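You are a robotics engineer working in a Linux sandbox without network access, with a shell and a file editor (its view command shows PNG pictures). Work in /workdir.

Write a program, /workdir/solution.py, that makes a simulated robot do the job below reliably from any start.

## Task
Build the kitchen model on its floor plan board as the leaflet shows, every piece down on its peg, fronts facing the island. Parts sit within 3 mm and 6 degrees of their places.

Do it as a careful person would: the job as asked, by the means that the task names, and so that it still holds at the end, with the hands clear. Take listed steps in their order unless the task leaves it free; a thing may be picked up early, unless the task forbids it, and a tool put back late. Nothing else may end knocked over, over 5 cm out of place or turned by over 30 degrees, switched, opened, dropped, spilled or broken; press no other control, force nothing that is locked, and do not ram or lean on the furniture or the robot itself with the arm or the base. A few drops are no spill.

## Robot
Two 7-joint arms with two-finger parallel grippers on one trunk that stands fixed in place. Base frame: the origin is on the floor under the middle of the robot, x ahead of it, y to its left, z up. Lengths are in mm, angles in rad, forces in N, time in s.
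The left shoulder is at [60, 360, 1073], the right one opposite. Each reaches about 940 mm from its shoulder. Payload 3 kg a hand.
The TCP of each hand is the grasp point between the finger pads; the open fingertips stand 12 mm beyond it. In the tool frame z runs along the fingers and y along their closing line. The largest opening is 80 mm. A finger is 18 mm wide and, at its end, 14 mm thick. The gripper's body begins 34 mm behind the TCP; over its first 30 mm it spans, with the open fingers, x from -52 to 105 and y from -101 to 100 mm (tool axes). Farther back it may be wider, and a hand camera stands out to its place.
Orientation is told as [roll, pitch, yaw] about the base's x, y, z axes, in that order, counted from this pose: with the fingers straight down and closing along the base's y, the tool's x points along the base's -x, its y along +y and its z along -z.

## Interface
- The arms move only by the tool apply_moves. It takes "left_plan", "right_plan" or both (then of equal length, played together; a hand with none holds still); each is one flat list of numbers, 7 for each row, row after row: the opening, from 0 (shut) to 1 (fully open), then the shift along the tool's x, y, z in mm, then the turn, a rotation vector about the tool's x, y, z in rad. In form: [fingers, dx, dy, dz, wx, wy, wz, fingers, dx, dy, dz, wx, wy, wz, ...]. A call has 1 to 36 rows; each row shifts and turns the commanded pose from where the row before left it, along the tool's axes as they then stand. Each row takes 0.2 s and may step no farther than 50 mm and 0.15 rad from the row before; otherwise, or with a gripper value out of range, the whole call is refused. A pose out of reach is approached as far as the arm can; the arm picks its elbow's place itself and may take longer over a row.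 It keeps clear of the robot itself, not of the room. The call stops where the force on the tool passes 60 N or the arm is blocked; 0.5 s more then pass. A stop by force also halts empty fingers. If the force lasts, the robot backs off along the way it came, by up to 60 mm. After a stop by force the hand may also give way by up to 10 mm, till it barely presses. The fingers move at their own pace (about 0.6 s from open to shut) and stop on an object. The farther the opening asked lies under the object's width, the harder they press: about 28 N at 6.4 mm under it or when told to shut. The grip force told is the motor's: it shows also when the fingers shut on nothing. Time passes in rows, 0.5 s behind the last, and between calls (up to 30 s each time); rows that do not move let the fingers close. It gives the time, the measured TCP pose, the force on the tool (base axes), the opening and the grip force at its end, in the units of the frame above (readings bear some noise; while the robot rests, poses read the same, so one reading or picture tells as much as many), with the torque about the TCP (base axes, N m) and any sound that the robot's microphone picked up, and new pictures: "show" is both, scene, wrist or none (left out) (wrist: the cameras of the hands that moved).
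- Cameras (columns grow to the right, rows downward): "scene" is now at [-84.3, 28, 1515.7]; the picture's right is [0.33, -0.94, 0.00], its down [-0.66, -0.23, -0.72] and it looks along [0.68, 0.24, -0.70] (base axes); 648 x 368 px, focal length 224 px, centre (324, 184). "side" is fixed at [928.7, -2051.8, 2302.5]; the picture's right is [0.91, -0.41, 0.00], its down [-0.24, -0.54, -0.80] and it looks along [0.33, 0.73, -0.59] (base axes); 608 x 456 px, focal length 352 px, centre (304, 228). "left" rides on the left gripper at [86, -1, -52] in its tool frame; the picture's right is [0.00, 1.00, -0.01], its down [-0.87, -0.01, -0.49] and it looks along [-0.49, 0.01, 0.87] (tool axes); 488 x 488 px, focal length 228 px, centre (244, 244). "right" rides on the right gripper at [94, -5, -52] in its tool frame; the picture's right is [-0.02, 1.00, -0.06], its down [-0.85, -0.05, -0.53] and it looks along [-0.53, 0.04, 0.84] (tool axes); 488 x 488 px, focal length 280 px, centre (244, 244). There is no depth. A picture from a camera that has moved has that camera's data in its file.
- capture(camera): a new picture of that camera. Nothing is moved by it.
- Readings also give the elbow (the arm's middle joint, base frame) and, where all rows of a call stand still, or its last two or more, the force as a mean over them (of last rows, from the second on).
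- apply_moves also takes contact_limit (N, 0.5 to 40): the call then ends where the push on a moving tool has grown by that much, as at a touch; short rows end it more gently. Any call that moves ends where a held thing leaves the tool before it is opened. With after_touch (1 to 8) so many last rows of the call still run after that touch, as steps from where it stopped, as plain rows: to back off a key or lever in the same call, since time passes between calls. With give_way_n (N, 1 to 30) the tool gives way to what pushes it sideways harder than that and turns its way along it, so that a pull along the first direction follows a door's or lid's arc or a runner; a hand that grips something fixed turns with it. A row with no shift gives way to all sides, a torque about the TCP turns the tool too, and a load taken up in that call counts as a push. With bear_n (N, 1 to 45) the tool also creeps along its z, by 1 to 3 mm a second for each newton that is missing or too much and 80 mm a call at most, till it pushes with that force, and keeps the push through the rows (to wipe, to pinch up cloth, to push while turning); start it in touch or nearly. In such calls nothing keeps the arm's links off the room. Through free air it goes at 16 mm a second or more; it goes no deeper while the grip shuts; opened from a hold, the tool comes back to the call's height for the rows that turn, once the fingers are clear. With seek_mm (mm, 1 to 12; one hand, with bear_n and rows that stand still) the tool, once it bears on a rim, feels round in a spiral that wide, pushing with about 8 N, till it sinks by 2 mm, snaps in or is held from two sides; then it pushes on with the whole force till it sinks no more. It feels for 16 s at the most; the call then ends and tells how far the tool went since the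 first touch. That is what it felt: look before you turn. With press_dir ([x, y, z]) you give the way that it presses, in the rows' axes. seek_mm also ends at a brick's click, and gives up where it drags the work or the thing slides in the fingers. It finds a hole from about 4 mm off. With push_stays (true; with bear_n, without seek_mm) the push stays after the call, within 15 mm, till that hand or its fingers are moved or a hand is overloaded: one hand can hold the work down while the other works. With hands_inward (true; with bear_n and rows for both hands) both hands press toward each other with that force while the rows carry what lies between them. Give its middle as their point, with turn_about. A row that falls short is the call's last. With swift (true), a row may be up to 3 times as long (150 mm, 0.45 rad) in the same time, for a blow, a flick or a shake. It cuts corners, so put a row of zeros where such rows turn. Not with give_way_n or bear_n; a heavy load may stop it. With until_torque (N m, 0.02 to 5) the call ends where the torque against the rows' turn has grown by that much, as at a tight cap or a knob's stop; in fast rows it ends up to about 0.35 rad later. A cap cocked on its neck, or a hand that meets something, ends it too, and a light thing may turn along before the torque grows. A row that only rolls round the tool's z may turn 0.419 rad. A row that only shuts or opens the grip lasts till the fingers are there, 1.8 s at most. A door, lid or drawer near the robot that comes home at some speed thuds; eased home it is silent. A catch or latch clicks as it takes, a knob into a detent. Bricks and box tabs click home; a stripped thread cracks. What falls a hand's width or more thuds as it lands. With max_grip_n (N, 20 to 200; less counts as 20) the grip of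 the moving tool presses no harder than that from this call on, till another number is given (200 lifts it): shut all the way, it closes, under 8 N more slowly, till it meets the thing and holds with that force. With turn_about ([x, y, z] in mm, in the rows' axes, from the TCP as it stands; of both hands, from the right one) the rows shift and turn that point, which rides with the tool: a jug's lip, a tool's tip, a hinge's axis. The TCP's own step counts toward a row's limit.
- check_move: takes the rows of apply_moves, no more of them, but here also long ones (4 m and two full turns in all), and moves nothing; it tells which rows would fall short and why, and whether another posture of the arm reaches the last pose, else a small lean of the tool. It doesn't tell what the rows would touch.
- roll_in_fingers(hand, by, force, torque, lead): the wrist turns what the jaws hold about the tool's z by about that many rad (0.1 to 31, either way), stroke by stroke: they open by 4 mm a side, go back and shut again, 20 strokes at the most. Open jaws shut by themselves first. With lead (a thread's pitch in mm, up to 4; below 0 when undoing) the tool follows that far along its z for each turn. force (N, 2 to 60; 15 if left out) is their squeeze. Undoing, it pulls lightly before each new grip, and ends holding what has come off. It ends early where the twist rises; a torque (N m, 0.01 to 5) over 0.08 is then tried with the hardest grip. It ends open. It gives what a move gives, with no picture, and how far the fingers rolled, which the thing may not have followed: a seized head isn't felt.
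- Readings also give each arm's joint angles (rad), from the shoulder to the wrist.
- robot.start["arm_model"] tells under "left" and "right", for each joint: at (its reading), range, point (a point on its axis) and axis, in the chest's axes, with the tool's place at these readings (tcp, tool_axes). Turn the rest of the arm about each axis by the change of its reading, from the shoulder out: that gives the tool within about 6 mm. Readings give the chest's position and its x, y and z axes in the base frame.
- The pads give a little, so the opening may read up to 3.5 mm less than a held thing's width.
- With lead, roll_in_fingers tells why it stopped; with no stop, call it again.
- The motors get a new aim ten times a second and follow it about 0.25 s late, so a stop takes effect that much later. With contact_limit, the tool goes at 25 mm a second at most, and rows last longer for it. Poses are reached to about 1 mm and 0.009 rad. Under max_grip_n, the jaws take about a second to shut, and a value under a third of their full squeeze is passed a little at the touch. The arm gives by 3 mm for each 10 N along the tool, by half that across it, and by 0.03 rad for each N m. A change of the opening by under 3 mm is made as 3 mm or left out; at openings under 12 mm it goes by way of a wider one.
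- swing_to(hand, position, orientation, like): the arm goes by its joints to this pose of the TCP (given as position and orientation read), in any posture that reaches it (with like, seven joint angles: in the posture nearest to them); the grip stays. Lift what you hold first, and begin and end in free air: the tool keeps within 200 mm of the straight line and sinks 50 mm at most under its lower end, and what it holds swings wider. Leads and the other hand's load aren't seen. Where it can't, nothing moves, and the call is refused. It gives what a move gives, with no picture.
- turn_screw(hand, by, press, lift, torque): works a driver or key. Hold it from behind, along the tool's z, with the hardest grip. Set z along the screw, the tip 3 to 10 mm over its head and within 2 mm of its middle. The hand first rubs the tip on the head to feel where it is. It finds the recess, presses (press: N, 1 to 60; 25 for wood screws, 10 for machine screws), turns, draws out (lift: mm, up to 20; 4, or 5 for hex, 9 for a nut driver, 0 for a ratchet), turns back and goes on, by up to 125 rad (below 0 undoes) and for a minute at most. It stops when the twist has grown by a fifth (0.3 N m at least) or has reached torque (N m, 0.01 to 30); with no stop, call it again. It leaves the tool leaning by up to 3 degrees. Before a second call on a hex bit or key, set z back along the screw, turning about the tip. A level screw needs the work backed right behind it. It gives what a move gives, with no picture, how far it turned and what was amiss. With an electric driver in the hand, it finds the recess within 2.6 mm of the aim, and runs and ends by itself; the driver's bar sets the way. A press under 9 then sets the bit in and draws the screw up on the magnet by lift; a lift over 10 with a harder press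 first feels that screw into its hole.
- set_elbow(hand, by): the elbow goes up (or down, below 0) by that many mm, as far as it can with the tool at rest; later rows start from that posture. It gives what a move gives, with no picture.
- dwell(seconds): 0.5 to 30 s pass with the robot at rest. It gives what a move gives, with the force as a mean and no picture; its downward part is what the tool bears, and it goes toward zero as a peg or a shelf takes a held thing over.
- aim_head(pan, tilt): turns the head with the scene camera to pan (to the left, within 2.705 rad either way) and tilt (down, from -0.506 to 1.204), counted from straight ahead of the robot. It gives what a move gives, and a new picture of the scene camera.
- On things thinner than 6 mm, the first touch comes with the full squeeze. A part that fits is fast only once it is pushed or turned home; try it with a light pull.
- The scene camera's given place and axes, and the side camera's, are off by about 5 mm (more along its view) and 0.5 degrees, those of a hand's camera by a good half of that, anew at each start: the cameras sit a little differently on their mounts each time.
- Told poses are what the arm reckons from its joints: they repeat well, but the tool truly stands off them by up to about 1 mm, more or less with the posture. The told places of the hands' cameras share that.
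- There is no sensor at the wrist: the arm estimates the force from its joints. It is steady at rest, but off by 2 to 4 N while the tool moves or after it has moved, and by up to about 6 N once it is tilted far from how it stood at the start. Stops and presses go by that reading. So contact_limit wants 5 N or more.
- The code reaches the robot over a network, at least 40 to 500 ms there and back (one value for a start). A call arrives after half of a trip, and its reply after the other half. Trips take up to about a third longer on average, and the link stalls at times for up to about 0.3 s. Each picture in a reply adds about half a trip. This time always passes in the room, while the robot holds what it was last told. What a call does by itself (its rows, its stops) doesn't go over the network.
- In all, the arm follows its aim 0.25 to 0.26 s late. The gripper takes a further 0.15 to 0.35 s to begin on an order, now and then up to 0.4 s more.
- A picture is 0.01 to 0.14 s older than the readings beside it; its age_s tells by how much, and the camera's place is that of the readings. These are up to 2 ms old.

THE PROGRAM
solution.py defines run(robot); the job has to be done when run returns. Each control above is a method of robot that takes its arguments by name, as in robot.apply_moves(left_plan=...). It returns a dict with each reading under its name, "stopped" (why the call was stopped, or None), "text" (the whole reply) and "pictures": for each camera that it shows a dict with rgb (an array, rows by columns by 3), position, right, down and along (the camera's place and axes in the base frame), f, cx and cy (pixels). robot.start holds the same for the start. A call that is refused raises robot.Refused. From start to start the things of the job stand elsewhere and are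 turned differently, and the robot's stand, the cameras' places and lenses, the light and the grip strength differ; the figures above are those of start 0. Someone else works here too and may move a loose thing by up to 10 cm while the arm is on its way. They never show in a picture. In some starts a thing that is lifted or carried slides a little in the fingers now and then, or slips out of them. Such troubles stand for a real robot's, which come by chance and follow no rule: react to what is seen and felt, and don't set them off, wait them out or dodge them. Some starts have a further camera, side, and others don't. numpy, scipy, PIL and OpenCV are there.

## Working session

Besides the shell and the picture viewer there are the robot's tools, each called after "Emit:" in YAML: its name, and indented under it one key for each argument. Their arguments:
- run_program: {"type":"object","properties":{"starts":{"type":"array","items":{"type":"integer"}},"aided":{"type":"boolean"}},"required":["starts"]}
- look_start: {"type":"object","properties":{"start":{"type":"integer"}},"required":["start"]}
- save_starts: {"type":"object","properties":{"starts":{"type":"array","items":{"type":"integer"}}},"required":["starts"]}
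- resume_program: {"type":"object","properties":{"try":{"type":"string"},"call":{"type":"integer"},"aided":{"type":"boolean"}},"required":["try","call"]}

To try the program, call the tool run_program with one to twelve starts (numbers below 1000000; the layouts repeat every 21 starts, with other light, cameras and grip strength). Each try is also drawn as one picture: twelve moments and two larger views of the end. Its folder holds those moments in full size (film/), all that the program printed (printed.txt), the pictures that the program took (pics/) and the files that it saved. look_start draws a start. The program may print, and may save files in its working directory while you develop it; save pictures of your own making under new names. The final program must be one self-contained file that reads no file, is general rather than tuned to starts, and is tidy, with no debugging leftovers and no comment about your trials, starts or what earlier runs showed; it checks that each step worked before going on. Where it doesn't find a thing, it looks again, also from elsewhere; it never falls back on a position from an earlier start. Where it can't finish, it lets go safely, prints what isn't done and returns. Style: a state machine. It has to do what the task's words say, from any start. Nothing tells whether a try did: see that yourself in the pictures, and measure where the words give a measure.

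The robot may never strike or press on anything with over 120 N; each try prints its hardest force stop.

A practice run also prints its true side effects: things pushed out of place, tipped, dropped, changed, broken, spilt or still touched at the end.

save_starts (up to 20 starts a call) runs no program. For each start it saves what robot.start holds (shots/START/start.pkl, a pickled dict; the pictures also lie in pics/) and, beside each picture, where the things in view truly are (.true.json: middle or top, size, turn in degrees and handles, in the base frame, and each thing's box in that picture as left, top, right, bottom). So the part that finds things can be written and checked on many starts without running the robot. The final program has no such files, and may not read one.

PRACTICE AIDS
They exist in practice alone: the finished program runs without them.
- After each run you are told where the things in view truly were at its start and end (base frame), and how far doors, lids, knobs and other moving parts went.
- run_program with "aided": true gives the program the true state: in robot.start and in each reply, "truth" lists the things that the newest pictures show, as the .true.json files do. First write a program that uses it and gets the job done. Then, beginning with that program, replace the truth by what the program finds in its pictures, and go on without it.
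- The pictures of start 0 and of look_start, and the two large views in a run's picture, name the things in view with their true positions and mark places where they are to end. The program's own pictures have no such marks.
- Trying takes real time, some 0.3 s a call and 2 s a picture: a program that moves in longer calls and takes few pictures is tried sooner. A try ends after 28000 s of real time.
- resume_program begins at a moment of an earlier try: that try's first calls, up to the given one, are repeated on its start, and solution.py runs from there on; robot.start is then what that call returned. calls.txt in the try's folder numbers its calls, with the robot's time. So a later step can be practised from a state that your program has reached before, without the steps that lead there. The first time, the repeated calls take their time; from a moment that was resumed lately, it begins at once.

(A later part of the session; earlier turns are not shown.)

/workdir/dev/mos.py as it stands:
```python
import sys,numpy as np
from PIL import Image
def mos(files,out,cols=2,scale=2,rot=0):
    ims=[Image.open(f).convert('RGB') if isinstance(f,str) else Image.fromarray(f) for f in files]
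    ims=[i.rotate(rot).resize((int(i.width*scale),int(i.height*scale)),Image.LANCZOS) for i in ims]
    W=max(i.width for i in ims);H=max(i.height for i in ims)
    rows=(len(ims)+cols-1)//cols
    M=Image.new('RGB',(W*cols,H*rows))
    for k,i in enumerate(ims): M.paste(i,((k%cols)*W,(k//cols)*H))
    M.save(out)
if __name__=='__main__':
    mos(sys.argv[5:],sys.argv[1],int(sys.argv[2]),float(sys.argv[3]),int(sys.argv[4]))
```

Emit:
run_program:
  starts: [129,130,131,132,133,134,135,136,137]
  aided: true

```text
start 129: the program ran to its end; ended at 1104 s after 715 calls; force stops 0; side effects: none; picture: runs/038_start129/film.png
truly, at the start (base frame, mm): floor plan board middle [717.0, 115.0, 750.0], turned -101.0 degrees; corner block middle [855.0, 482.0, 759.0], turned 77.0 degrees; narrow cabinet block middle [671.0, 326.0, 759.0], turned 27.0 degrees; drawer block middle [753.0, 339.0, 759.0], turned 179.0 degrees; dishwasher block middle [586.0, -48.0, 759.0], turned -81.0 degrees; sink block middle [689.0, -199.0, 759.0], turned 78.0 degrees; wide cabinet block middle [554.0, 165.0, 759.0], turned -49.0 degrees; microwave block middle [928.0, 336.0, 792.0], turned 155.0 degrees; fridge block middle [773.0, 486.0, 792.0], turned -127.0 degrees; oven block middle [936.0, 191.0, 792.0], turned -162.0 degrees; pantry block middle [595.0, 333.0, 792.0], turned 12.0 degrees; cupboard wall block middle [660.0, 444.0, 792.0], turned -157.0 degrees; island block middle [576.0, -280.0, 758.0], turned 131.0 degrees; model island slab middle [758.0, -109.0, 743.0], turned -42.0 degrees; hob block middle [745.0, -294.0, 740.0], turned 75.0 degrees; model bowl piece middle [765.0, -236.0, 743.0], turned -147.0 degrees
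truly, at the end (base frame, mm): floor plan board middle [716.0, 115.0, 750.0], turned -100.0 degrees; corner block middle [806.0, 211.0, 772.0], turned -100.0 degrees; narrow cabinet block middle [799.0, 174.0, 772.0], turned -100.0 degrees; drawer block middle [793.0, 140.0, 772.0], turned -100.0 degrees; dishwasher block middle [774.0, 218.0, 772.0], turned -11.0 degrees; sink block middle [736.0, 225.0, 772.0], turned -11.0 degrees; wide cabinet block middle [685.0, 235.0, 772.0], turned -10.0 degrees; microwave block middle [787.0, 110.0, 804.0], turned -100.0 degrees; fridge block middle [779.0, 67.0, 804.0], turned -100.0 degrees; oven block middle [771.0, 22.0, 804.0], turned -101.0 degrees; pantry block middle [765.0, -11.0, 804.0], turned -100.0 degrees; cupboard wall block middle [818.0, 174.0, 804.0], turned -100.0 degrees; island block middle [698.0, 106.0, 770.0], turned 80.0 degrees; model island slab middle [694.0, 107.0, 793.0], turned -100.0 degrees; hob block middle [709.0, 104.0, 801.0], turned 79.0 degrees; model bowl piece middle [681.0, 109.0, 805.0], turned -169.0 degrees
carry: the right arm was stopped (stopped in row 9 (right hand): the held thing left the tool; the commanded pose is now the measured one)
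The model is built.

start 130: the program ran to its end; ended at 1222 s after 792 calls; force stops 0; side effects: none; picture: runs/038_start130/film.png
truly, at the start (base frame, mm): floor plan board middle [452.0, 104.0, 751.0], turned -83.0 degrees; corner block middle [286.0, 150.0, 759.0], turned 36.0 degrees; narrow cabinet block middle [287.0, 543.0, 759.0], turned 123.0 degrees; dishwasher block middle [400.0, -292.0, 759.0], turned 66.0 degrees; sink block middle [404.0, -97.0, 759.0], turned -44.0 degrees; wide cabinet block middle [285.0, 283.0, 759.0], turned -70.0 degrees; microwave block middle [451.0, 414.0, 788.0], turned -59.0 degrees; fridge block middle [344.0, 302.0, 788.0], turned 119.0 degrees; oven block middle [252.0, 438.0, 788.0], turned 141.0 degrees; pantry block middle [661.0, 243.0, 788.0], turned -22.0 degrees; cupboard wall block middle [550.0, 444.0, 788.0], turned 160.0 degrees; island block middle [573.0, -193.0, 758.0], turned 60.0 degrees; model island slab middle [574.0, -72.0, 745.0], turned 170.0 degrees; hob block middle [411.0, -179.0, 742.0], turned 135.0 degrees; model bowl piece middle [476.0, -128.0, 745.0], turned 74.0 degrees; model stool piece middle [279.0, 26.0, 755.0], turned 104.0 degrees
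truly, at the end (base frame, mm): floor plan board middle [452.0, 104.0, 751.0], turned -83.0 degrees; corner block middle [503.0, 209.0, 770.0], turned 97.0 degrees; narrow cabinet block middle [507.0, 176.0, 770.0], turned -83.0 degrees; drawer block middle [510.0, 145.0, 770.0], turned -83.0 degrees; dishwasher block middle [475.0, 207.0, 770.0], turned 7.0 degrees; sink block middle [440.0, 202.0, 770.0], turned 7.0 degrees; wide cabinet block middle [394.0, 197.0, 770.0], turned 7.0 degrees; microwave block middle [514.0, 118.0, 799.0], turned -84.0 degrees; fridge block middle [519.0, 79.0, 799.0], turned -83.0 degrees; oven block middle [524.0, 38.0, 799.0], turned -83.0 degrees; pantry block middle [527.0, 10.0, 799.0], turned -83.0 degrees; cupboard wall block middle [522.0, 180.0, 799.0], turned -83.0 degrees; island block middle [438.0, 91.0, 769.0], turned 97.0 degrees; model island slab middle [434.0, 90.0, 790.0], turned -83.0 degrees; hob block middle [447.0, 92.0, 797.0], turned -84.0 degrees; model bowl piece middle [422.0, 89.0, 800.0], turned 166.0 degrees
grasp: the sink isn't at the fingers
The model is built.

start 131: the program ran to its end; ended at 2426 s after 1340 calls; force stops 0; side effects: none; picture: runs/038_start131/film.png
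truly, at the start (base frame, mm): floor plan board middle [770.0, 227.0, 747.0], turned -89.0 degrees; corner block middle [553.0, 522.0, 756.0], turned 133.0 degrees; narrow cabinet block middle [569.0, -35.0, 756.0], turned 151.0 degrees; drawer block middle [615.0, 145.0, 756.0], turned -85.0 degrees; dishwasher block middle [702.0, 482.0, 756.0], turned -157.0 degrees; sink block middle [559.0, 59.0, 756.0], turned -111.0 degrees; wide cabinet block middle [736.0, -41.0, 756.0], turned -173.0 degrees; microwave block middle [947.0, 397.0, 788.0], turned -175.0 degrees; fridge block middle [566.0, 300.0, 788.0], turned -46.0 degrees; oven block middle [693.0, 589.0, 788.0], turned 168.0 degrees; pantry block middle [621.0, 490.0, 788.0], turned 44.0 degrees; cupboard wall block middle [846.0, 545.0, 747.0], turned -110.0 degrees; island block middle [623.0, -242.0, 754.0], turned 137.0 degrees; model island slab middle [830.0, 1.0, 740.0], turned 82.0 degrees; hob block middle [751.0, -104.0, 737.0], turned 143.0 degrees; model bowl piece middle [771.0, 10.0, 740.0], turned 100.0 degrees
truly, at the end (base frame, mm): floor plan board middle [770.0, 227.0, 747.0], turned -89.0 degrees; corner block middle [839.0, 338.0, 768.0], turned -89.0 degrees; narrow cabinet block middle [840.0, 301.0, 768.0], turned -89.0 degrees; drawer block middle [841.0, 266.0, 768.0], turned -89.0 degrees; dishwasher block middle [807.0, 339.0, 768.0], turned 1.0 degrees; sink block middle [769.0, 338.0, 768.0], turned 1.0 degrees; wide cabinet block middle [717.0, 337.0, 768.0], turned 1.0 degrees; microwave block middle [841.0, 237.0, 801.0], turned -89.0 degrees; fridge block middle [842.0, 193.0, 801.0], turned -89.0 degrees; oven block middle [843.0, 147.0, 801.0], turned -88.0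 degrees; pantry block middle [844.0, 114.0, 801.0], turned -89.0 degrees; cupboard wall block middle [858.0, 305.0, 801.0], turned -89.0 degrees; island block middle [754.0, 213.0, 767.0], turned -89.0 degrees; model island slab middle [750.0, 213.0, 790.0], turned -88.0 degrees; hob block middle [751.0, -104.0, 737.0], turned 143.0 degrees; model bowl piece middle [782.0, 167.0, 753.0], turned -90.0 degrees
choose: the bowl isn't to be seen
choose: no hand can get the bowl to its peg
choose: no hand can get the bowl to its peg
choose: no hand can get the bowl to its peg
choose: no hand can get the bowl to its peg
choose: no hand can get the bowl to its peg
choose: no hand can get the bowl to its peg
Not on their pegs: bowl, hob, left stool, right stool

start 132: the program ran to its end; ended at 1108 s after 685 calls; force stops 0; side effects: none; picture: runs/038_start132/film.png
truly, at the start (base frame, mm): floor plan board middle [520.0, 83.0, 746.0], turned -91.0 degrees; corner block middle [337.0, -279.0, 756.0], turned 14.0 degrees; narrow cabinet block middle [458.0, -167.0, 756.0], turned -177.0 degrees; drawer block middle [385.0, 554.0, 756.0], turned 70.0 degrees; dishwasher block middle [549.0, -289.0, 756.0], turned 48.0 degrees; sink block middle [361.0, 430.0, 756.0], turned 157.0 degrees; wide cabinet block middle [352.0, -114.0, 756.0], turned -13.0 degrees; microwave block middle [507.0, 529.0, 789.0], turned 171.0 degrees; fridge block middle [778.0, 289.0, 789.0], turned -96.0 degrees; oven block middle [349.0, 240.0, 789.0], turned -62.0 degrees; pantry block middle [502.0, 324.0, 789.0], turned -58.0 degrees; cupboard wall block middle [611.0, 471.0, 789.0], turned 45.0 degrees; island block middle [449.0, -295.0, 754.0], turned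 -24.0 degrees; model island slab middle [573.0, -121.0, 739.0], turned 152.0 degrees; hob block middle [363.0, -207.0, 736.0], turned 32.0 degrees; model bowl piece middle [598.0, -197.0, 739.0], turned -20.0 degrees
truly, at the end (base frame, mm): floor plan board middle [520.0, 83.0, 746.0], turned -91.0 degrees; corner block middle [594.0, 194.0, 768.0], turned 89.0 degrees; narrow cabinet block middle [594.0, 156.0, 768.0], turned -91.0 degrees; drawer block middle [593.0, 121.0, 768.0], turned -91.0 degrees; dishwasher block middle [562.0, 196.0, 768.0], turned -1.0 degrees; sink block middle [522.0, 197.0, 768.0], turned -1.0 degrees; wide cabinet block middle [470.0, 198.0, 768.0], turned -1.0 degrees; microwave block middle [592.0, 90.0, 801.0], turned -91.0 degrees; fridge block middle [592.0, 46.0, 801.0], turned -91.0 degrees; oven block middle [591.0, -2.0, 801.0], turned -91.0 degrees; pantry block middle [590.0, -35.0, 801.0], turned -91.0 degrees; cupboard wall block middle [612.0, 159.0, 801.0], turned -91.0 degrees; island block middle [503.0, 71.0, 767.0], turned 89.0 degrees; model island slab middle [498.0, 71.0, 790.0], turned -91.0 degrees; hob block middle [513.0, 70.0, 799.0], turned 89.0 degrees; model bowl piece middle [485.0, 71.0, 802.0], turned -33.0 degrees
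The model is built.

start 133: the program ran to its end; ended at 1006 s after 665 calls; force stops 0; side effects: none; picture: runs/038_start133/film.png
truly, at the start (base frame, mm): floor plan board middle [672.0, 212.0, 757.0], turned 18.0 degrees; corner block middle [820.0, -75.0, 766.0], turned -27.0 degrees; narrow cabinet block middle [684.0, 402.0, 766.0], turned 59.0 degrees; drawer block middle [555.0, 38.0, 766.0], turned 43.0 degrees; dishwasher block middle [663.0, 510.0, 766.0], turned -161.0 degrees; sink block middle [513.0, 398.0, 766.0], turned -122.0 degrees; wide cabinet block middle [613.0, -160.0, 766.0], turned -80.0 degrees; microwave block middle [878.0, 594.0, 796.0], turned -91.0 degrees; fridge block middle [528.0, 478.0, 796.0], turned 87.0 degrees; oven block middle [901.0, 392.0, 796.0], turned -120.0 degrees; pantry block middle [564.0, 358.0, 796.0], turned 125.0 degrees; cupboard wall block middle [602.0, 524.0, 796.0], turned 100.0 degrees; island block middle [671.0, -41.0, 764.0], turned -110.0 degrees; model island slab middle [771.0, -5.0, 751.0], turned -81.0 degrees; hob block middle [614.0, -9.0, 747.0], turned 51.0 degrees; model bowl piece middle [529.0, -139.0, 750.0], turned 6.0 degrees
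truly, at the end (base frame, mm): floor plan board middle [672.0, 212.0, 757.0], turned 18.0 degrees; corner block middle [553.0, 242.0, 777.0], turned 18.0 degrees; narrow cabinet block middle [586.0, 254.0, 777.0], turned 18.0 degrees; drawer block middle [617.0, 263.0, 777.0], turned 18.0 degrees; dishwasher block middle [561.0, 214.0, 777.0], turned 108.0 degrees; sink block middle [573.0, 179.0, 777.0], turned 108.0 degrees; wide cabinet block middle [588.0, 133.0, 777.0], turned 108.0 degrees; microwave block middle [644.0, 272.0, 808.0], turned 18.0 degrees; fridge block middle [682.0, 285.0, 808.0], turned 18.0 degrees; oven block middle [724.0, 298.0, 808.0], turned 18.0 degrees; pantry block middle [753.0, 308.0, 808.0], turned 18.0 degrees; cupboard wall block middle [578.0, 268.0, 808.0], turned 18.0 degrees; island block middle [688.0, 200.0, 776.0], turned -162.0 degrees; model island slab middle [689.0, 196.0, 798.0], turned 19.0 degrees; hob block middle [685.0, 209.0, 805.0], turned 19.0 degrees; model bowl piece middle [693.0, 184.0, 808.0], turned -172.0 degrees
The model is built.

start 134: the program ran to its end; ended at 2291 s after 1141 calls; force stops 0; side effects: none; picture: runs/038_start134/film.png
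truly, at the start (base frame, mm): floor plan board middle [687.0, 196.0, 754.0], turned 12.0 degrees; corner block middle [642.0, 569.0, 764.0], turned 110.0 degrees; narrow cabinet block middle [570.0, -218.0, 764.0], turned -162.0 degrees; drawer block middle [853.0, -58.0, 764.0], turned -58.0 degrees; dishwasher block middle [712.0, 428.0, 764.0], turned -64.0 degrees; sink block middle [658.0, 484.0, 764.0], turned -141.0 degrees; wide cabinet block middle [610.0, -141.0, 764.0], turned 55.0 degrees; microwave block middle [614.0, 339.0, 795.0], turned -169.0 degrees; fridge block middle [562.0, 518.0, 795.0], turned 26.0 degrees; oven block middle [571.0, 410.0, 795.0], turned 43.0 degrees; pantry block middle [604.0, 634.0, 795.0], turned -72.0 degrees; cupboard wall block middle [905.0, 468.0, 757.0], turned 0.0 degrees; island block middle [679.0, -170.0, 762.0], turned 55.0 degrees; model island slab middle [756.0, -27.0, 748.0], turned -93.0 degrees; hob block middle [840.0, -134.0, 745.0], turned -15.0 degrees; model bowl piece middle [788.0, -98.0, 748.0], turned 165.0 degrees
truly, at the end (base frame, mm): floor plan board middle [687.0, 196.0, 754.0], turned 12.0 degrees; corner block middle [568.0, 241.0, 776.0], turned 12.0 degrees; narrow cabinet block middle [603.0, 249.0, 776.0], turned 12.0 degrees; drawer block middle [636.0, 255.0, 776.0], turned 11.0 degrees; dishwasher block middle [573.0, 210.0, 776.0], turned 102.0 degrees; sink block middle [581.0, 173.0, 776.0], turned 102.0 degrees; wide cabinet block middle [592.0, 123.0, 776.0], turned 102.0 degrees; microwave block middle [665.0, 261.0, 807.0], turned 13.0 degrees; fridge block middle [707.0, 270.0, 807.0], turned 12.0 degrees; oven block middle [750.0, 280.0, 807.0], turned 12.0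 degrees; pantry block middle [781.0, 287.0, 807.0], turned 12.0 degrees; cupboard wall block middle [597.0, 265.0, 807.0], turned 12.0 degrees; island block middle [703.0, 183.0, 774.0], turned 12.0 degrees; model island slab middle [704.0, 178.0, 797.0], turned 13.0 degrees; hob block middle [701.0, 193.0, 805.0], turned -166.0 degrees; model bowl piece middle [707.0, 166.0, 808.0], turned 174.0 degrees
grasp: the corner isn't at the fingers
carry: the right arm was stopped (stopped in row 5 (right hand): the held thing left the tool; the commanded pose is now the measured one)
carry: the left arm was stopped (stopped in row 5 (left hand): the held thing left the tool; the commanded pose is now the measured one)
carry: the left arm was stopped (stopped in row 13 (left hand): the held thing left the tool; the commanded pose is now the measured one)
carry: the right arm was stopped (stopped in row 7 (right hand): the held thing left the tool; the commanded pose is now the measured one)
The model is built.

start 135: the program ran to its end; ended at 2286 s after 1307 calls; force stops 0; side effects: none; picture: runs/038_start135/film.png
truly, at the start (base frame, mm): floor plan board middle [508.0, 50.0, 759.0], turned -84.0 degrees; corner block middle [340.0, 115.0, 768.0], turned 18.0 degrees; narrow cabinet block middle [358.0, 388.0, 768.0], turned 16.0 degrees; drawer block middle [325.0, -159.0, 768.0], turned 105.0 degrees; dishwasher block middle [561.0, -147.0, 768.0], turned 114.0 degrees; sink block middle [500.0, -153.0, 768.0], turned 20.0 degrees; wide cabinet block middle [571.0, -257.0, 768.0], turned 55.0 degrees; microwave block middle [331.0, 189.0, 802.0], turned 10.0 degrees; fridge block middle [651.0, 439.0, 802.0], turned 20.0 degrees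; oven block middle [342.0, 467.0, 802.0], turned -170.0 degrees; pantry block middle [451.0, 403.0, 802.0], turned 168.0 degrees; cupboard wall block middle [513.0, 306.0, 802.0], turned -12.0 degrees; island block middle [353.0, -281.0, 767.0], turned -63.0 degrees; model island slab middle [448.0, -248.0, 752.0], turned -2.0 degrees; hob block middle [554.0, -372.0, 748.0], turned -145.0 degrees; model bowl piece middle [662.0, 50.0, 752.0], turned -156.0 degrees
truly, at the end (base frame, mm): floor plan board middle [508.0, 50.0, 759.0], turned -84.0 degrees; corner block middle [569.0, 172.0, 781.0], turned -84.0 degrees; narrow cabinet block middle [573.0, 133.0, 781.0], turned -84.0 degrees; drawer block middle [577.0, 97.0, 781.0], turned -84.0 degrees; dishwasher block middle [536.0, 170.0, 781.0], turned 6.0 degrees; sink block middle [496.0, 165.0, 781.0], turned 6.0 degrees; wide cabinet block middle [443.0, 160.0, 781.0], turned 6.0 degrees; microwave block middle [580.0, 66.0, 815.0], turned -84.0 degrees; fridge block middle [585.0, 21.0, 815.0], turned -84.0 degrees; oven block middle [590.0, -27.0, 815.0], turned -84.0 degrees; pantry block middle [593.0, -60.0, 815.0], turned -84.0 degrees; cupboard wall block middle [591.0, 138.0, 815.0], turned -84.0 degrees; island block middle [493.0, 35.0, 780.0], turned 96.0 degrees; model island slab middle [488.0, 34.0, 804.0], turned -84.0 degrees; hob block middle [554.0, -372.0, 748.0], turned -145.0 degrees; model bowl piece middle [643.0, -156.0, 752.0], turned 169.0 degrees
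grasp: the bowl isn't at the fingers
choose: no hand can get the bowl to its peg
choose: no hand can get the bowl to its peg
choose: no hand can get the bowl to its peg
choose: no hand can get the bowl to its peg
choose: no hand can get the bowl to its peg
choose: no hand can get the bowl to its peg
choose: no hand can get the bowl to its peg
choose: no hand can get the bowl to its peg
choose: no hand can get the bowl to its peg
Not on their pegs: bowl, hob, left stool, right stool

start 136: the program ran to its end; ended at 1323 s after 792 calls; force stops 0; side effects: none; picture: runs/038_start136/film.png
truly, at the start (base frame, mm): floor plan board middle [583.0, 103.0, 759.0], turned -84.0 degrees; corner block middle [519.0, 461.0, 767.0], turned 105.0 degrees; narrow cabinet block middle [417.0, 90.0, 767.0], turned -109.0 degrees; drawer block middle [424.0, 453.0, 767.0], turned -144.0 degrees; dishwasher block middle [461.0, -177.0, 767.0], turned 179.0 degrees; sink block middle [425.0, -254.0, 767.0], turned -99.0 degrees; wide cabinet block middle [428.0, -30.0, 767.0], turned 100.0 degrees; microwave block middle [746.0, 260.0, 796.0], turned 95.0 degrees; fridge block middle [761.0, 353.0, 796.0], turned 85.0 degrees; oven block middle [518.0, 318.0, 796.0], turned 72.0 degrees; pantry block middle [395.0, 215.0, 796.0], turned 69.0 degrees; cupboard wall block middle [399.0, 529.0, 796.0], turned 147.0 degrees; island block middle [565.0, -233.0, 766.0], turned 35.0 degrees; model island slab middle [396.0, -167.0, 753.0], turned 87.0 degrees; hob block middle [533.0, -85.0, 750.0], turned 154.0 degrees; model stool piece middle [605.0, -317.0, 763.0], turned 173.0 degrees
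truly, at the end (base frame, mm): floor plan board middle [583.0, 103.0, 759.0], turned -84.0 degrees; corner block middle [637.0, 208.0, 778.0], turned 96.0 degrees; narrow cabinet block middle [641.0, 175.0, 778.0], turned -84.0 degrees; drawer block middle [644.0, 144.0, 778.0], turned -84.0 degrees; dishwasher block middle [608.0, 206.0, 778.0], turned 5.0 degrees; sink block middle [573.0, 203.0, 778.0], turned 6.0 degrees; wide cabinet block middle [527.0, 198.0, 778.0], turned 5.0 degrees; microwave block middle [647.0, 117.0, 807.0], turned -84.0 degrees; fridge block middle [650.0, 78.0, 807.0], turned -84.0 degrees; oven block middle [655.0, 36.0, 807.0], turned -84.0 degrees; pantry block middle [658.0, 7.0, 807.0], turned -84.0 degrees; cupboard wall block middle [656.0, 179.0, 807.0], turned -84.0 degrees; island block middle [570.0, 90.0, 777.0], turned 96.0 degrees; model island slab middle [566.0, 89.0, 798.0], turned -84.0 degrees; hob block middle [580.0, 91.0, 805.0], turned -84.0 degrees; model bowl piece middle [554.0, 88.0, 808.0], turned -165.0 degrees
grasp: the corner isn't at the fingers
The model is built.

start 137: the program ran to its end; ended at 1230 s after 734 calls; force stops 0; side effects: none; picture: runs/038_start137/film.png
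truly, at the start (base frame, mm): floor plan board middle [511.0, 113.0, 756.0], turned -87.0 degrees; corner block middle [322.0, -218.0, 765.0], turned -36.0 degrees; narrow cabinet block middle [331.0, 214.0, 765.0], turned -93.0 degrees; drawer block middle [496.0, 370.0, 765.0], turned -81.0 degrees; dishwasher block middle [555.0, 547.0, 765.0], turned -94.0 degrees; sink block middle [627.0, -170.0, 765.0], turned -72.0 degrees; wide cabinet block middle [349.0, -155.0, 765.0], turned -15.0 degrees; microwave block middle [347.0, 4.0, 798.0], turned 128.0 degrees; fridge block middle [695.0, 510.0, 798.0], turned -70.0 degrees; oven block middle [487.0, 453.0, 798.0], turned -140.0 degrees; pantry block middle [423.0, 291.0, 798.0], turned 21.0 degrees; cupboard wall block middle [734.0, 311.0, 798.0], turned -149.0 degrees; island block middle [482.0, -105.0, 764.0], turned 131.0 degrees; model island slab middle [750.0, 190.0, 749.0], turned 175.0 degrees; hob block middle [488.0, -216.0, 745.0], turned -22.0 degrees; model bowl piece middle [391.0, -112.0, 749.0], turned -22.0 degrees
truly, at the end (base frame, mm): floor plan board middle [511.0, 113.0, 756.0], turned -87.0 degrees; corner block middle [578.0, 230.0, 778.0], turned 93.0 degrees; narrow cabinet block middle [580.0, 192.0, 778.0], turned -87.0 degrees; drawer block middle [582.0, 156.0, 778.0], turned -87.0 degrees; dishwasher block middle [546.0, 229.0, 778.0], turned 4.0 degrees; sink block middle [505.0, 227.0, 778.0], turned 3.0 degrees; wide cabinet block middle [452.0, 224.0, 778.0], turned 3.0 degrees; microwave block middle [584.0, 125.0, 811.0], turned -87.0 degrees; fridge block middle [586.0, 80.0, 811.0], turned -87.0 degrees; oven block middle [589.0, 33.0, 811.0], turned -87.0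 degrees; pantry block middle [591.0, 0.0, 811.0], turned -87.0 degrees; cupboard wall block middle [598.0, 196.0, 811.0], turned -87.0 degrees; island block middle [495.0, 99.0, 776.0], turned -87.0 degrees; model island slab middle [491.0, 98.0, 800.0], turned -87.0 degrees; hob block middle [507.0, 98.0, 809.0], turned 93.0 degrees; model bowl piece middle [477.0, 97.0, 812.0], turned 59.0 degrees
carry: the left arm was stopped (stopped in row 14 (left hand): the held thing left the tool; the commanded pose is now the measured one)
grasp: the left arm was stopped (stopped in row 4 (left hand): the held thing left the tool; the commanded pose is now the measured one)
carry: the left arm was stopped (stopped in row 13 (left hand): the held thing left the tool; the commanded pose is now the measured one)
The model is built.
```

```bash
cd /workdir/dev; grep -H "LEANT\|HARDSTOP\|REMARK\|REFUSED\|CRASH\|VIA" ../runs/038_start*/log.txt | cut -c1-260; grep -n "bowl" ../runs/038_start131/log.txt | cut -c1-230 | head -80
```

```text
../runs/038_start129/log.txt:REMARK heard: thud
../runs/038_start129/log.txt:HARDSTOP stopped in row 9 (right hand): the held thing left the tool; the commanded pose is now the measured one [748.6   0.5 972.2] [-0.1 -2.  -1. ]
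../runs/038_start131/log.txt:REMARK heard: thud
../runs/038_start134/log.txt:HARDSTOP stopped in row 5 (right hand): the held thing left the tool; the commanded pose is now the measured one [801.8  -1.  820.9] [ 2.  -1.7 -0.6]
../runs/038_start134/log.txt:REMARK heard: thud
../runs/038_start134/log.txt:HARDSTOP stopped in row 5 (left hand): the held thing left the tool; the commanded pose is now the measured one [741.8 372.2 886.1] [0.7 0.1 0.8]
../runs/038_start134/log.txt:REMARK heard: thud
../runs/038_start134/log.txt:HARDSTOP stopped in row 13 (left hand): the held thing left the tool; the commanded pose is now the measured one [685.9 369.3 992.1] [-0.2 -0.3  0.8]
../runs/038_start134/log.txt:HARDSTOP stopped in row 7 (right hand): the held thing left the tool; the commanded pose is now the measured one [659.6 125.1 828.5] [-0.5 -2.4 -1. ]
../runs/038_start135/log.txt:VIA (450, 190.0, 1040) 0 [-0.49  0.01  0.44  2.12 -0.24  1.08  1.62]
../runs/038_start135/log.txt:VIA (450, 190.0, 1040) 1 [ 1.88 -0.   -0.97  2.33 -0.41  0.52  1.82]
../runs/038_start135/log.txt:VIA (450, 190.0, 1040) 0 [ 1.88 -0.   -0.97  2.33 -0.41  0.52  1.82]
../runs/038_start135/log.txt:VIA (450, 340.0, 1040) 1 [ 1.88 -0.   -0.97  2.33 -0.41  0.52  1.82]
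../runs/038_start135/log.txt:VIA (450, 340.0, 1040) 0 [ 1.88 -0.   -0.97  2.33 -0.41  0.52  1.82]
../runs/038_start135/log.txt:VIA (450, 60.0, 1040) 1 [ 1.88 -0.   -0.97  2.33 -0.41  0.52  1.82]
../runs/038_start137/log.txt:HARDSTOP stopped in row 14 (left hand): the held thing left the tool; the commanded pose is now the measured one [498.4  15.9 861.2] [-1.2 -0.3  0. ]
../runs/038_start137/log.txt:HARDSTOP stopped in row 4 (left hand): the held thing left the tool; the commanded pose is now the measured one [434.2 -28.1 821.1] [-0.7 -0.1  0.7]
../runs/038_start137/log.txt:HARDSTOP stopped in row 13 (left hand): the held thing left the tool; the commanded pose is now the measured one [495.7  65.  830.9] [-1.1 -0.7 -0.2]
63:['bowl'] [[0.73]]
80:  refit bowl 6 0.735 0.723 [ 0.37 -0.38 -0.47 -4.38 -0.83  0.  ]
98:  certain? bowl [770.09   9.81 732.59   0.     0.    15.41] 0.735 0.0 0.0
101:found ['microwave', 'fridge', 'oven', 'pantry', 'wall', 'island', 'corner', 'narrow cabinet', 'drawers', 'dishwasher', 'sink', 'wide cabinet', 'slab', 'hob', 'bowl', 'left stool', 'right stool', 'rest'] unsure ['drawers'] miss
893:route bowl 0.987 1.073
894:move bowl left tool [770.09   9.81 747.55] [ 0. -0. -1.] 18.754 35.754 grip [ 0.    0.   14.96] to [735.64 213.67 794.58] True 0.0
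897:sight bowl [0.05 0.48 0.   0.   0.   0.  ] tool [  -0.57   -0.89 -132.75   -0.23   -0.17   -0.05]
898:  ERR bowl [-1.   0.3  0.3] yaw 0.0 tilt 0.0 0
901:sight bowl [0.27 1.79 0.   0.   0.   0.  ] tool [-1.91 -0.93  0.55 -0.23 -0.17 -0.16]
902:  ERR bowl [-1.2  2.1  0.3] yaw 0.0 tilt 0.0 0
905:  TRUE moved bowl [771.0, 10.0, 740.0] -> [736.0, 213.0, 830.0] 100.0 -> 159.0 tilt 1
910:  ERR bowl [-1.8  0.8  0. ] yaw 0.0 tilt 0.2 1
912:  TRUE moved bowl [736.0, 213.0, 830.0] -> [736.0, 212.0, 814.0] 159.0 -> 160.0 tilt 1
917:  ERR bowl [-1.7  0.4  0.1] yaw 0.0 tilt 0.2 1
922:tried bowl [ 0.15 -0.48 -0.  ] 2.804
927:  ERR bowl [-1.7  0.5 -0.1] yaw 0.0 tilt 0.2 1
931:tried bowl [-1.4   0.44  0.  ] 4.204
936:  ERR bowl [-2.2  1.1  0.4] yaw 0.0 tilt 0.2 1
939:tried bowl [ 0.96  1.36 -0.  ] -0.596
941:  TRUE moved bowl [739.0, 211.0, 812.0] -> [735.0, 205.0, 834.0] 161.0 -> 162.0 tilt 1
943:  presence bowl 0.125 44 1.0
944:doubt bowl 0.125
945:released bowl [1.63 0.61 0.   0.   0.   0.  ]
946:  ERR bowl [  0.1   9.1 -31.7] yaw 0.0 tilt 0.0 1
950:  TRUE moved bowl [735.0, 205.0, 834.0] -> [673.0, 277.0, 927.0] 162.0 -> 149.0 tilt 1
952:  TRUE moved bowl [673.0, 277.0, 927.0] -> [669.0, 109.0, 959.0] 149.0 -> 141.0 tilt 27
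954:  TRUE moved bowl [669.0, 109.0, 959.0] -> [623.0, 77.0, 942.0] 141.0 -> -154.0 tilt 9
956:  TRUE moved bowl [623.0, 77.0, 942.0] -> [690.0, 324.0, 962.0] -154.0 -> 45.0 tilt 4
958:  TRUE moved bowl [690.0, 324.0, 962.0] -> [814.0, 293.0, 911.0] 45.0 -> 47.0 tilt 9
960:  TRUE moved bowl [814.0, 293.0, 911.0] -> [825.0, 229.0, 943.0] 47.0 -> 21.0 tilt 6
962:  TRUE moved bowl [825.0, 229.0, 943.0] -> [704.0, 160.0, 936.0] 21.0 -> 31.0 tilt 9
964:  TRUE moved bowl [704.0, 160.0, 936.0] -> [741.0, 102.0, 943.0] 31.0 -> -31.0 tilt 7
984:  refit bowl 6 0.0 0.0 [-1.8   2.08  0.66  1.88  6.45  0.  ]
985:  review bowl 0.0 [-0.03  1.41  0.    0.    0.    0.  ] [-1.76  1.24  0.   -0.   -0.    0.  ]
994:['bowl'] [[]]
997:found [] unsure [] missing ['bowl']
998:  TRUE moved bowl [741.0, 102.0, 943.0] -> [676.0, -25.0, 972.0] -31.0 -> 0.0 tilt 25
1001:  TRUE moved bowl [676.0, -25.0, 972.0] -> [782.0, 167.0, 753.0] 0.0 -> -90.0 tilt 86
1039:['bowl'] [[]]
1042:found [] unsure [] missing ['bowl']
1077:['bowl'] [[]]
1080:found [] unsure [] missing ['bowl']
1114:['bowl'] [[]]
1117:found [] unsure [] missing ['bowl']
1119:TROUBLE CHOOSE the bowl isn't to be seen
1156:['bowl'] [[]]
1159:found [] unsure [] missing ['bowl']
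1193:['bowl'] [[]]
1196:found [] unsure [] missing ['bowl']
1232:['bowl'] [[0.62]]
1235:  refit bowl 6 0.487 0.697 [ 0.36 -0.61  0.44  7.62 -1.81 -2.37]
1236:  certain? bowl [775.53 165.25 753.83  55.17  82.45  83.78] 0.642 0.0 0.0
1237:found ['bowl'] unsure [] missing []
1238:  ERR bowl [0.8 0.9 1.2] yaw 0.0 tilt 87.6 86
1240:TROUBLE CHOOSE no hand can get the bowl to its peg
1268:  refit bowl 5 0.665 0.691 [ 0.52 -1.29 -0.06  0.04 -0.73 -0.81]
1269:  review bowl 0.665 [-0.85  0.   -0.77 -0.03  0.79  0.03] False
1284:TROUBLE CHOOSE no hand can get the bowl to its peg
1313:  refit bowl 6 0.658 0.639 [-0.07 -0.62 -0.25  3.12  2.27 -1.56]
1314:  review bowl 0.658 [ 1.03  0.02  0.38  0.08 -2.14 -0.09] False
1326:TROUBLE CHOOSE no hand can get the bowl to its peg
1357:  refit bowl 4 0.664 0.768 [ 0.56 -1.23  0.06  2.03 -0.57 -1.13]
1358:  review bowl 0.664 [-0.66 -0.   -0.52 -0.11  3.03  0.13] False
1370:TROUBLE CHOOSE no hand can get the bowl to its peg
1397:  refit bowl 5 0.526 0.61 [-0.56  1.18 -0.02  1.7   0.5   9.1 ]
1398:  review bowl 0.526 [ 0.09 -0.    0.09  0.02 -0.44 -0.02] False
1410:TROUBLE CHOOSE no hand can get the bowl to its peg
1441:  refit bowl 6 0.579 0.499 [-0.3   1.01 -0.19  4.23  1.17 -0.02]
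1442:  review bowl 0.579 [ 0.3   0.02 -0.24  0.09 -2.5  -0.11] False
1454:TROUBLE CHOOSE no hand can get the bowl to its peg
```

```bash
cd /workdir/dev; grep -n "bowl" ../runs/038_start135/log.txt | cut -c1-230 | head -70; cat s2.sh seg.sh rl.py
```

```text
64:['bowl'] [[0.91]]
81:  refit bowl 6 0.884 0.931 [ 0.01 -0.89 -0.34 -6.12  0.11  0.  ]
99:  certain? bowl [663.13  48.39 743.91   0.     0.     1.78] 0.884 0.0 0.0
102:found ['microwave', 'fridge', 'oven', 'pantry', 'wall', 'island', 'corner', 'narrow cabinet', 'drawers', 'dishwasher', 'sink', 'wide cabinet', 'slab', 'hob', 'bowl', 'left stool', 'right stool', 'rest'] unsure ['oven', 'pantry
424:route bowl 1.865 6.584
425:move bowl right tool [662.87  49.26 759.91] [ 0.07 -0.25 -0.97] 19.447 34.447 grip [-0.23  0.87 16.  ] to [ 550.78 -154.8   743.91] False 0.0
428:sight bowl [-0.34  1.65  0.    0.    0.    0.  ] tool [  37.72    0.05 -133.16   -0.01    0.18    0.26]
429:  ERR bowl [ 0.7  0.  -0. ] yaw -0.0 tilt 0.0 0
432:sight bowl [-0.19 -0.58  0.    0.    0.    0.  ] tool [ 0.19 -0.13  0.27 -0.04  0.18  0.37]
433:  ERR bowl [ 0.6 -0.6 -0. ] yaw -0.0 tilt 0.0 0
436:  TRUE moved bowl [662.0, 50.0, 752.0] -> [550.0, -155.0, 776.0] -156.0 -> 173.0 tilt 0
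439:  ERR bowl [ 0.5 -0.5  1. ] yaw 0.0 tilt 0.0 0
444:  TRUE moved bowl [550.0, -155.0, 776.0] -> [550.0, -155.0, 752.0] 173.0 -> 173.0 tilt 0
446:released bowl [ 0.46 -0.74  0.    0.    0.    0.  ]
447:  ERR bowl [ 0.8 -0.7 -0. ] yaw 0.0 tilt 0.0 0
809:route bowl 0.008 1.118
810:move bowl left tool [ 550.8  -155.67  759.3 ] [-0.  0. -1.] 19.447 36.447 grip [ 0.   -0.   15.38] to [474.03  33.07 808.2 ] True 0.0
814:sight bowl [-0.74 -0.44  0.    0.    0.    0.  ] tool [   0.48    0.76 -136.7    -0.11    0.23    0.01]
815:  ERR bowl [-0.1 -0.7 -0. ] yaw 0.0 tilt 0.0 0
817:  TRUE moved bowl [550.0, -155.0, 752.0] -> [643.0, -156.0, 752.0] 173.0 -> 169.0 tilt 0
819:  presence bowl 0.009 44 1.0
820:doubt bowl 0.009
821:sight bowl [0. 0. 0. 0. 0. 0.] tool [-0.02  0.06  0.8  -0.11  0.11  0.01]
822:  ERR bowl [-93.1   0.3  -0. ] yaw -0.0 tilt 0.0 0
823:TROUBLE GRASP the bowl isn't at the fingers
848:['bowl'] [[0.76]]
851:  refit bowl 6 0.756 0.763 [-0.04 -0.59 -0.73 -4.28  1.17  0.  ]
852:  certain? bowl [ 643.7  -156.25  743.91    0.      0.      1.78] 0.756 0.0 0.0
853:found ['bowl'] unsure [] missing []
854:  ERR bowl [ 0.7 -0.3 -0. ] yaw -0.0 tilt 0.0 0
1205:TROUBLE CHOOSE no hand can get the bowl to its peg
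1223:  refit bowl 6 0.77 0.723 [-0.14 -0.46 -0.73 -2.85  1.56  0.  ]
1224:  review bowl 0.77 [0.58 0.45 0.   0.   0.   0.  ] False
1236:TROUBLE CHOOSE no hand can get the bowl to its peg
1252:  refit bowl 5 0.778 0.78 [-0.44  0.57 -0.95  2.58  2.42 -0.  ]
1253:  review bowl 0.778 [-0.12  0.26  0.    0.    0.    0.  ] False
1265:TROUBLE CHOOSE no hand can get the bowl to its peg
1280:  refit bowl 6 0.821 0.84 [-0.08  0.04 -0.24  0.52  0.97 -0.  ]
1281:  review bowl 0.821 [-0.1  -0.36  0.    0.    0.    0.  ] False
1293:TROUBLE CHOOSE no hand can get the bowl to its peg
1308:  refit bowl 5 0.816 0.789 [-0.25  0.73 -1.43  4.36  3.57 -0.  ]
1309:  review bowl 0.816 [-0.25 -0.09  0.    0.    0.    0.  ] False
1324:TROUBLE CHOOSE no hand can get the bowl to its peg
1337:  refit bowl 6 0.765 0.722 [ 0.67 -0.45 -0.59 -1.98 -2.59  0.  ]
1338:  review bowl 0.765 [0.43 0.56 0.   0.   0.   0.  ] False
1350:TROUBLE CHOOSE no hand can get the bowl to its peg
1365:  refit bowl 6 0.803 0.767 [-0.08 -0.22 -1.11  0.08  4.02 -0.  ]
1366:  review bowl 0.803 [-0.25 -0.83  0.    0.    0.    0.  ] False
1378:TROUBLE CHOOSE no hand can get the bowl to its peg
1393:  refit bowl 6 0.832 0.822 [-0.08 -0.32 -0.38 -1.29  1.16  0.  ]
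1394:  review bowl 0.832 [0.14 0.3  0.   0.   0.   0.  ] False
1406:TROUBLE CHOOSE no hand can get the bowl to its peg
1421:  refit bowl 6 0.796 0.756 [ 0.05 -0.92 -0.92 -4.53  0.37 -0.  ]
1422:  review bowl 0.796 [0.14 0.42 0.   0.   0.   0.  ] False
1434:TROUBLE CHOOSE no hand can get the bowl to its peg
#!/bin/sh
# s2.sh RUN t0 t1 [width] : summary without the uneventful moves
python3 sm.py $1 $2 $3 400 | sed 's/ E#[0-9]*\[boar[^]]*\]//g; s/ unsure \[\]//g; s/ missing \[\]//g; s/the force on the tool changed by as much as was asked/TOUCH/g; s/the held thing left the tool/LEFT/g; s/was stopped //g' | grep -v '^[0-9]* #[0-9]* [a-z ]* [LR] ([-0-9.,:]*)$' | cut -c1-${4:-200}
#!/bin/sh
# seg.sh run t0 t1 : log between times
awk -v a=$2 -v b=$3 '/^==/{split($3,x,"=");t=x[2]+0} t>=a&&t<=b' /workdir/runs/$1/log.txt | grep -v -e '^swing' -e '^\[\] ' | sed 's/  */ /g; s/stopped in row.*changed by as much.*/TOUCH/; s/\[ /[/g; s/ \]/]/g' | cut -c1-${4:-170}
"""load a run's shots"""
from lib import *
import pickle,glob
from PIL import Image
from mos import mos
class Run:
    def __init__(s,name):
        s.d=sorted(glob.glob('/workdir/runs/'+name))[-1];f=open(s.d+'/shots.pkl','rb');s.start=pickle.load(f);s.m={}
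        try:
            while 1: m=pickle.load(f);s.m[m['n']]=m
        except (EOFError,pickle.UnpicklingError): pass
        fs=sorted((f for f in glob.glob(s.d+'/pics/*.png') if not f.split('/')[-1].startswith('000_')),key=lambda f:int(f.split('/')[-1].split('_')[0]));s.f=dict(zip(s.m,fs[2:]))
    def scene(s,n):
        m=s.m[n]['scene'];S=Scene(m['table'],m['poses']['board'],m['scale']);S.table=m['table'];S.leaflet=m['leaflet'];S.poses=dict(m['poses']);S.seated=list(m['seated']);return S
    def pic(s,n):
        m=s.m[n];T=m['told']
        return dict(rgb=np.array(Image.open(s.f[n]).convert('RGB')),position=T[:3,3],right=T[:3,0],down=T[:3,1],along=T[:3,2],f=m['f'],cx=m['centre'][0]+.5,cy=m['centre'][1]+.5)
    def shot(s,n):
        m=s.m[n];b=Boxes();b.__dict__.update(m['blockers']);sh=Shot(s.pic(n),m['mount'],m['tool'],b);sh.n=n
        if m['scene']: S=s.scene(n);sh.balance(S.table,S.screens()+S.boxes('board')[:1])
        return sh
    def ns(s,a=0,b=1e9): return [n for n in s.m if a<=n<=b]
    def shots(s,a,b): return [s.shot(n) for n in s.ns(a,b)]
    def truth(s,n): return {TRUE_NAMES.get(t['name'],t['name']):t for t in s.m[n]['truth']}
    def capture(s,camera):
        n=[n for n in s.m if s.m[n]['cam']==camera][0];p=s.pic(n)
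        R=Rotation.from_euler("xyz",s.start[camera+"_orientation"]).as_matrix()@FINGERS_DOWN
        T=pose(s.start[camera+'_position'],R)@inv(s.m[n]['tool']);p['position']=apply(T,p['position'])
        for k in('right','down','along'):p[k]=T[:3,:3]@p[k]
        return dict(pictures={camera:p})
    def arms(s): return [Arm(s,h) for h in HANDS]
def over(shot,items,c=None,half=None,size=360,S=None):
    """items: (shape,T,colour); crop round c"""
    if c is None: p=shot.centre;r=244
    else: p=shot.project(np.array(c,float));r=half*shot.f/apply(inv(shot.camera),c)[2]
    k=size/2/r;M=np.array([[k,0,size/2-k*p[0]],[0,k,size/2-k*p[1]]])
    im=cv2.warpAffine(shot.rgb,M,(size,size),flags=cv2.INTER_CUBIC)
    for shape,T,col,*bl in items:
        for q in outline_in(shot,shape,T,bl[0] if bl else Boxes())[2]: cv2.circle(im,tuple(np.int32(np.round((q-p)*k+size/2)).tolist()),1,col,-1)
    im=im[::-1,::-1].copy();cv2.putText(im,str(getattr(shot,'n','')),(3,14),0,.5,(255,255,0));return im
def show(R,ns,name=None,half=60,size=360,cols=4,draw=True,c=None):
    ims=[]
    for n in ns:
        S=R.scene(n);sh=R.shot(n)
        it=[(S.kit[k],T,(0,255,0) if k==name else (0,160,255),S.screens(k)) for k,T in S.poses.items() if draw and (k==name or draw==2)]
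        ims.append(over(sh,it,c if c is not None else S.middle(name) if name in S.poses else None,half,size))
    mos(ims,'/tmp/o.png',cols,1)
def recal(R):
    """replace the mounts by the present calibration"""
    import lib
    shots=[R.shot(n) for n in R.ns()[4:16]];S=R.scene(R.ns()[5]);M={h:np.zeros(6) for h in HANDS}
    for s in shots: s.mount=M[R.m[s.n]['cam']]
    B,sc=fit_board(shots,S.board,S.scale,(8,6,4));B,sc=fit_board(shots,B,sc,CALIBRATION_REACHES,list(M.values()))
    for m in R.m.values(): m['mount']=M[m['cam']]
    return B,sc
```

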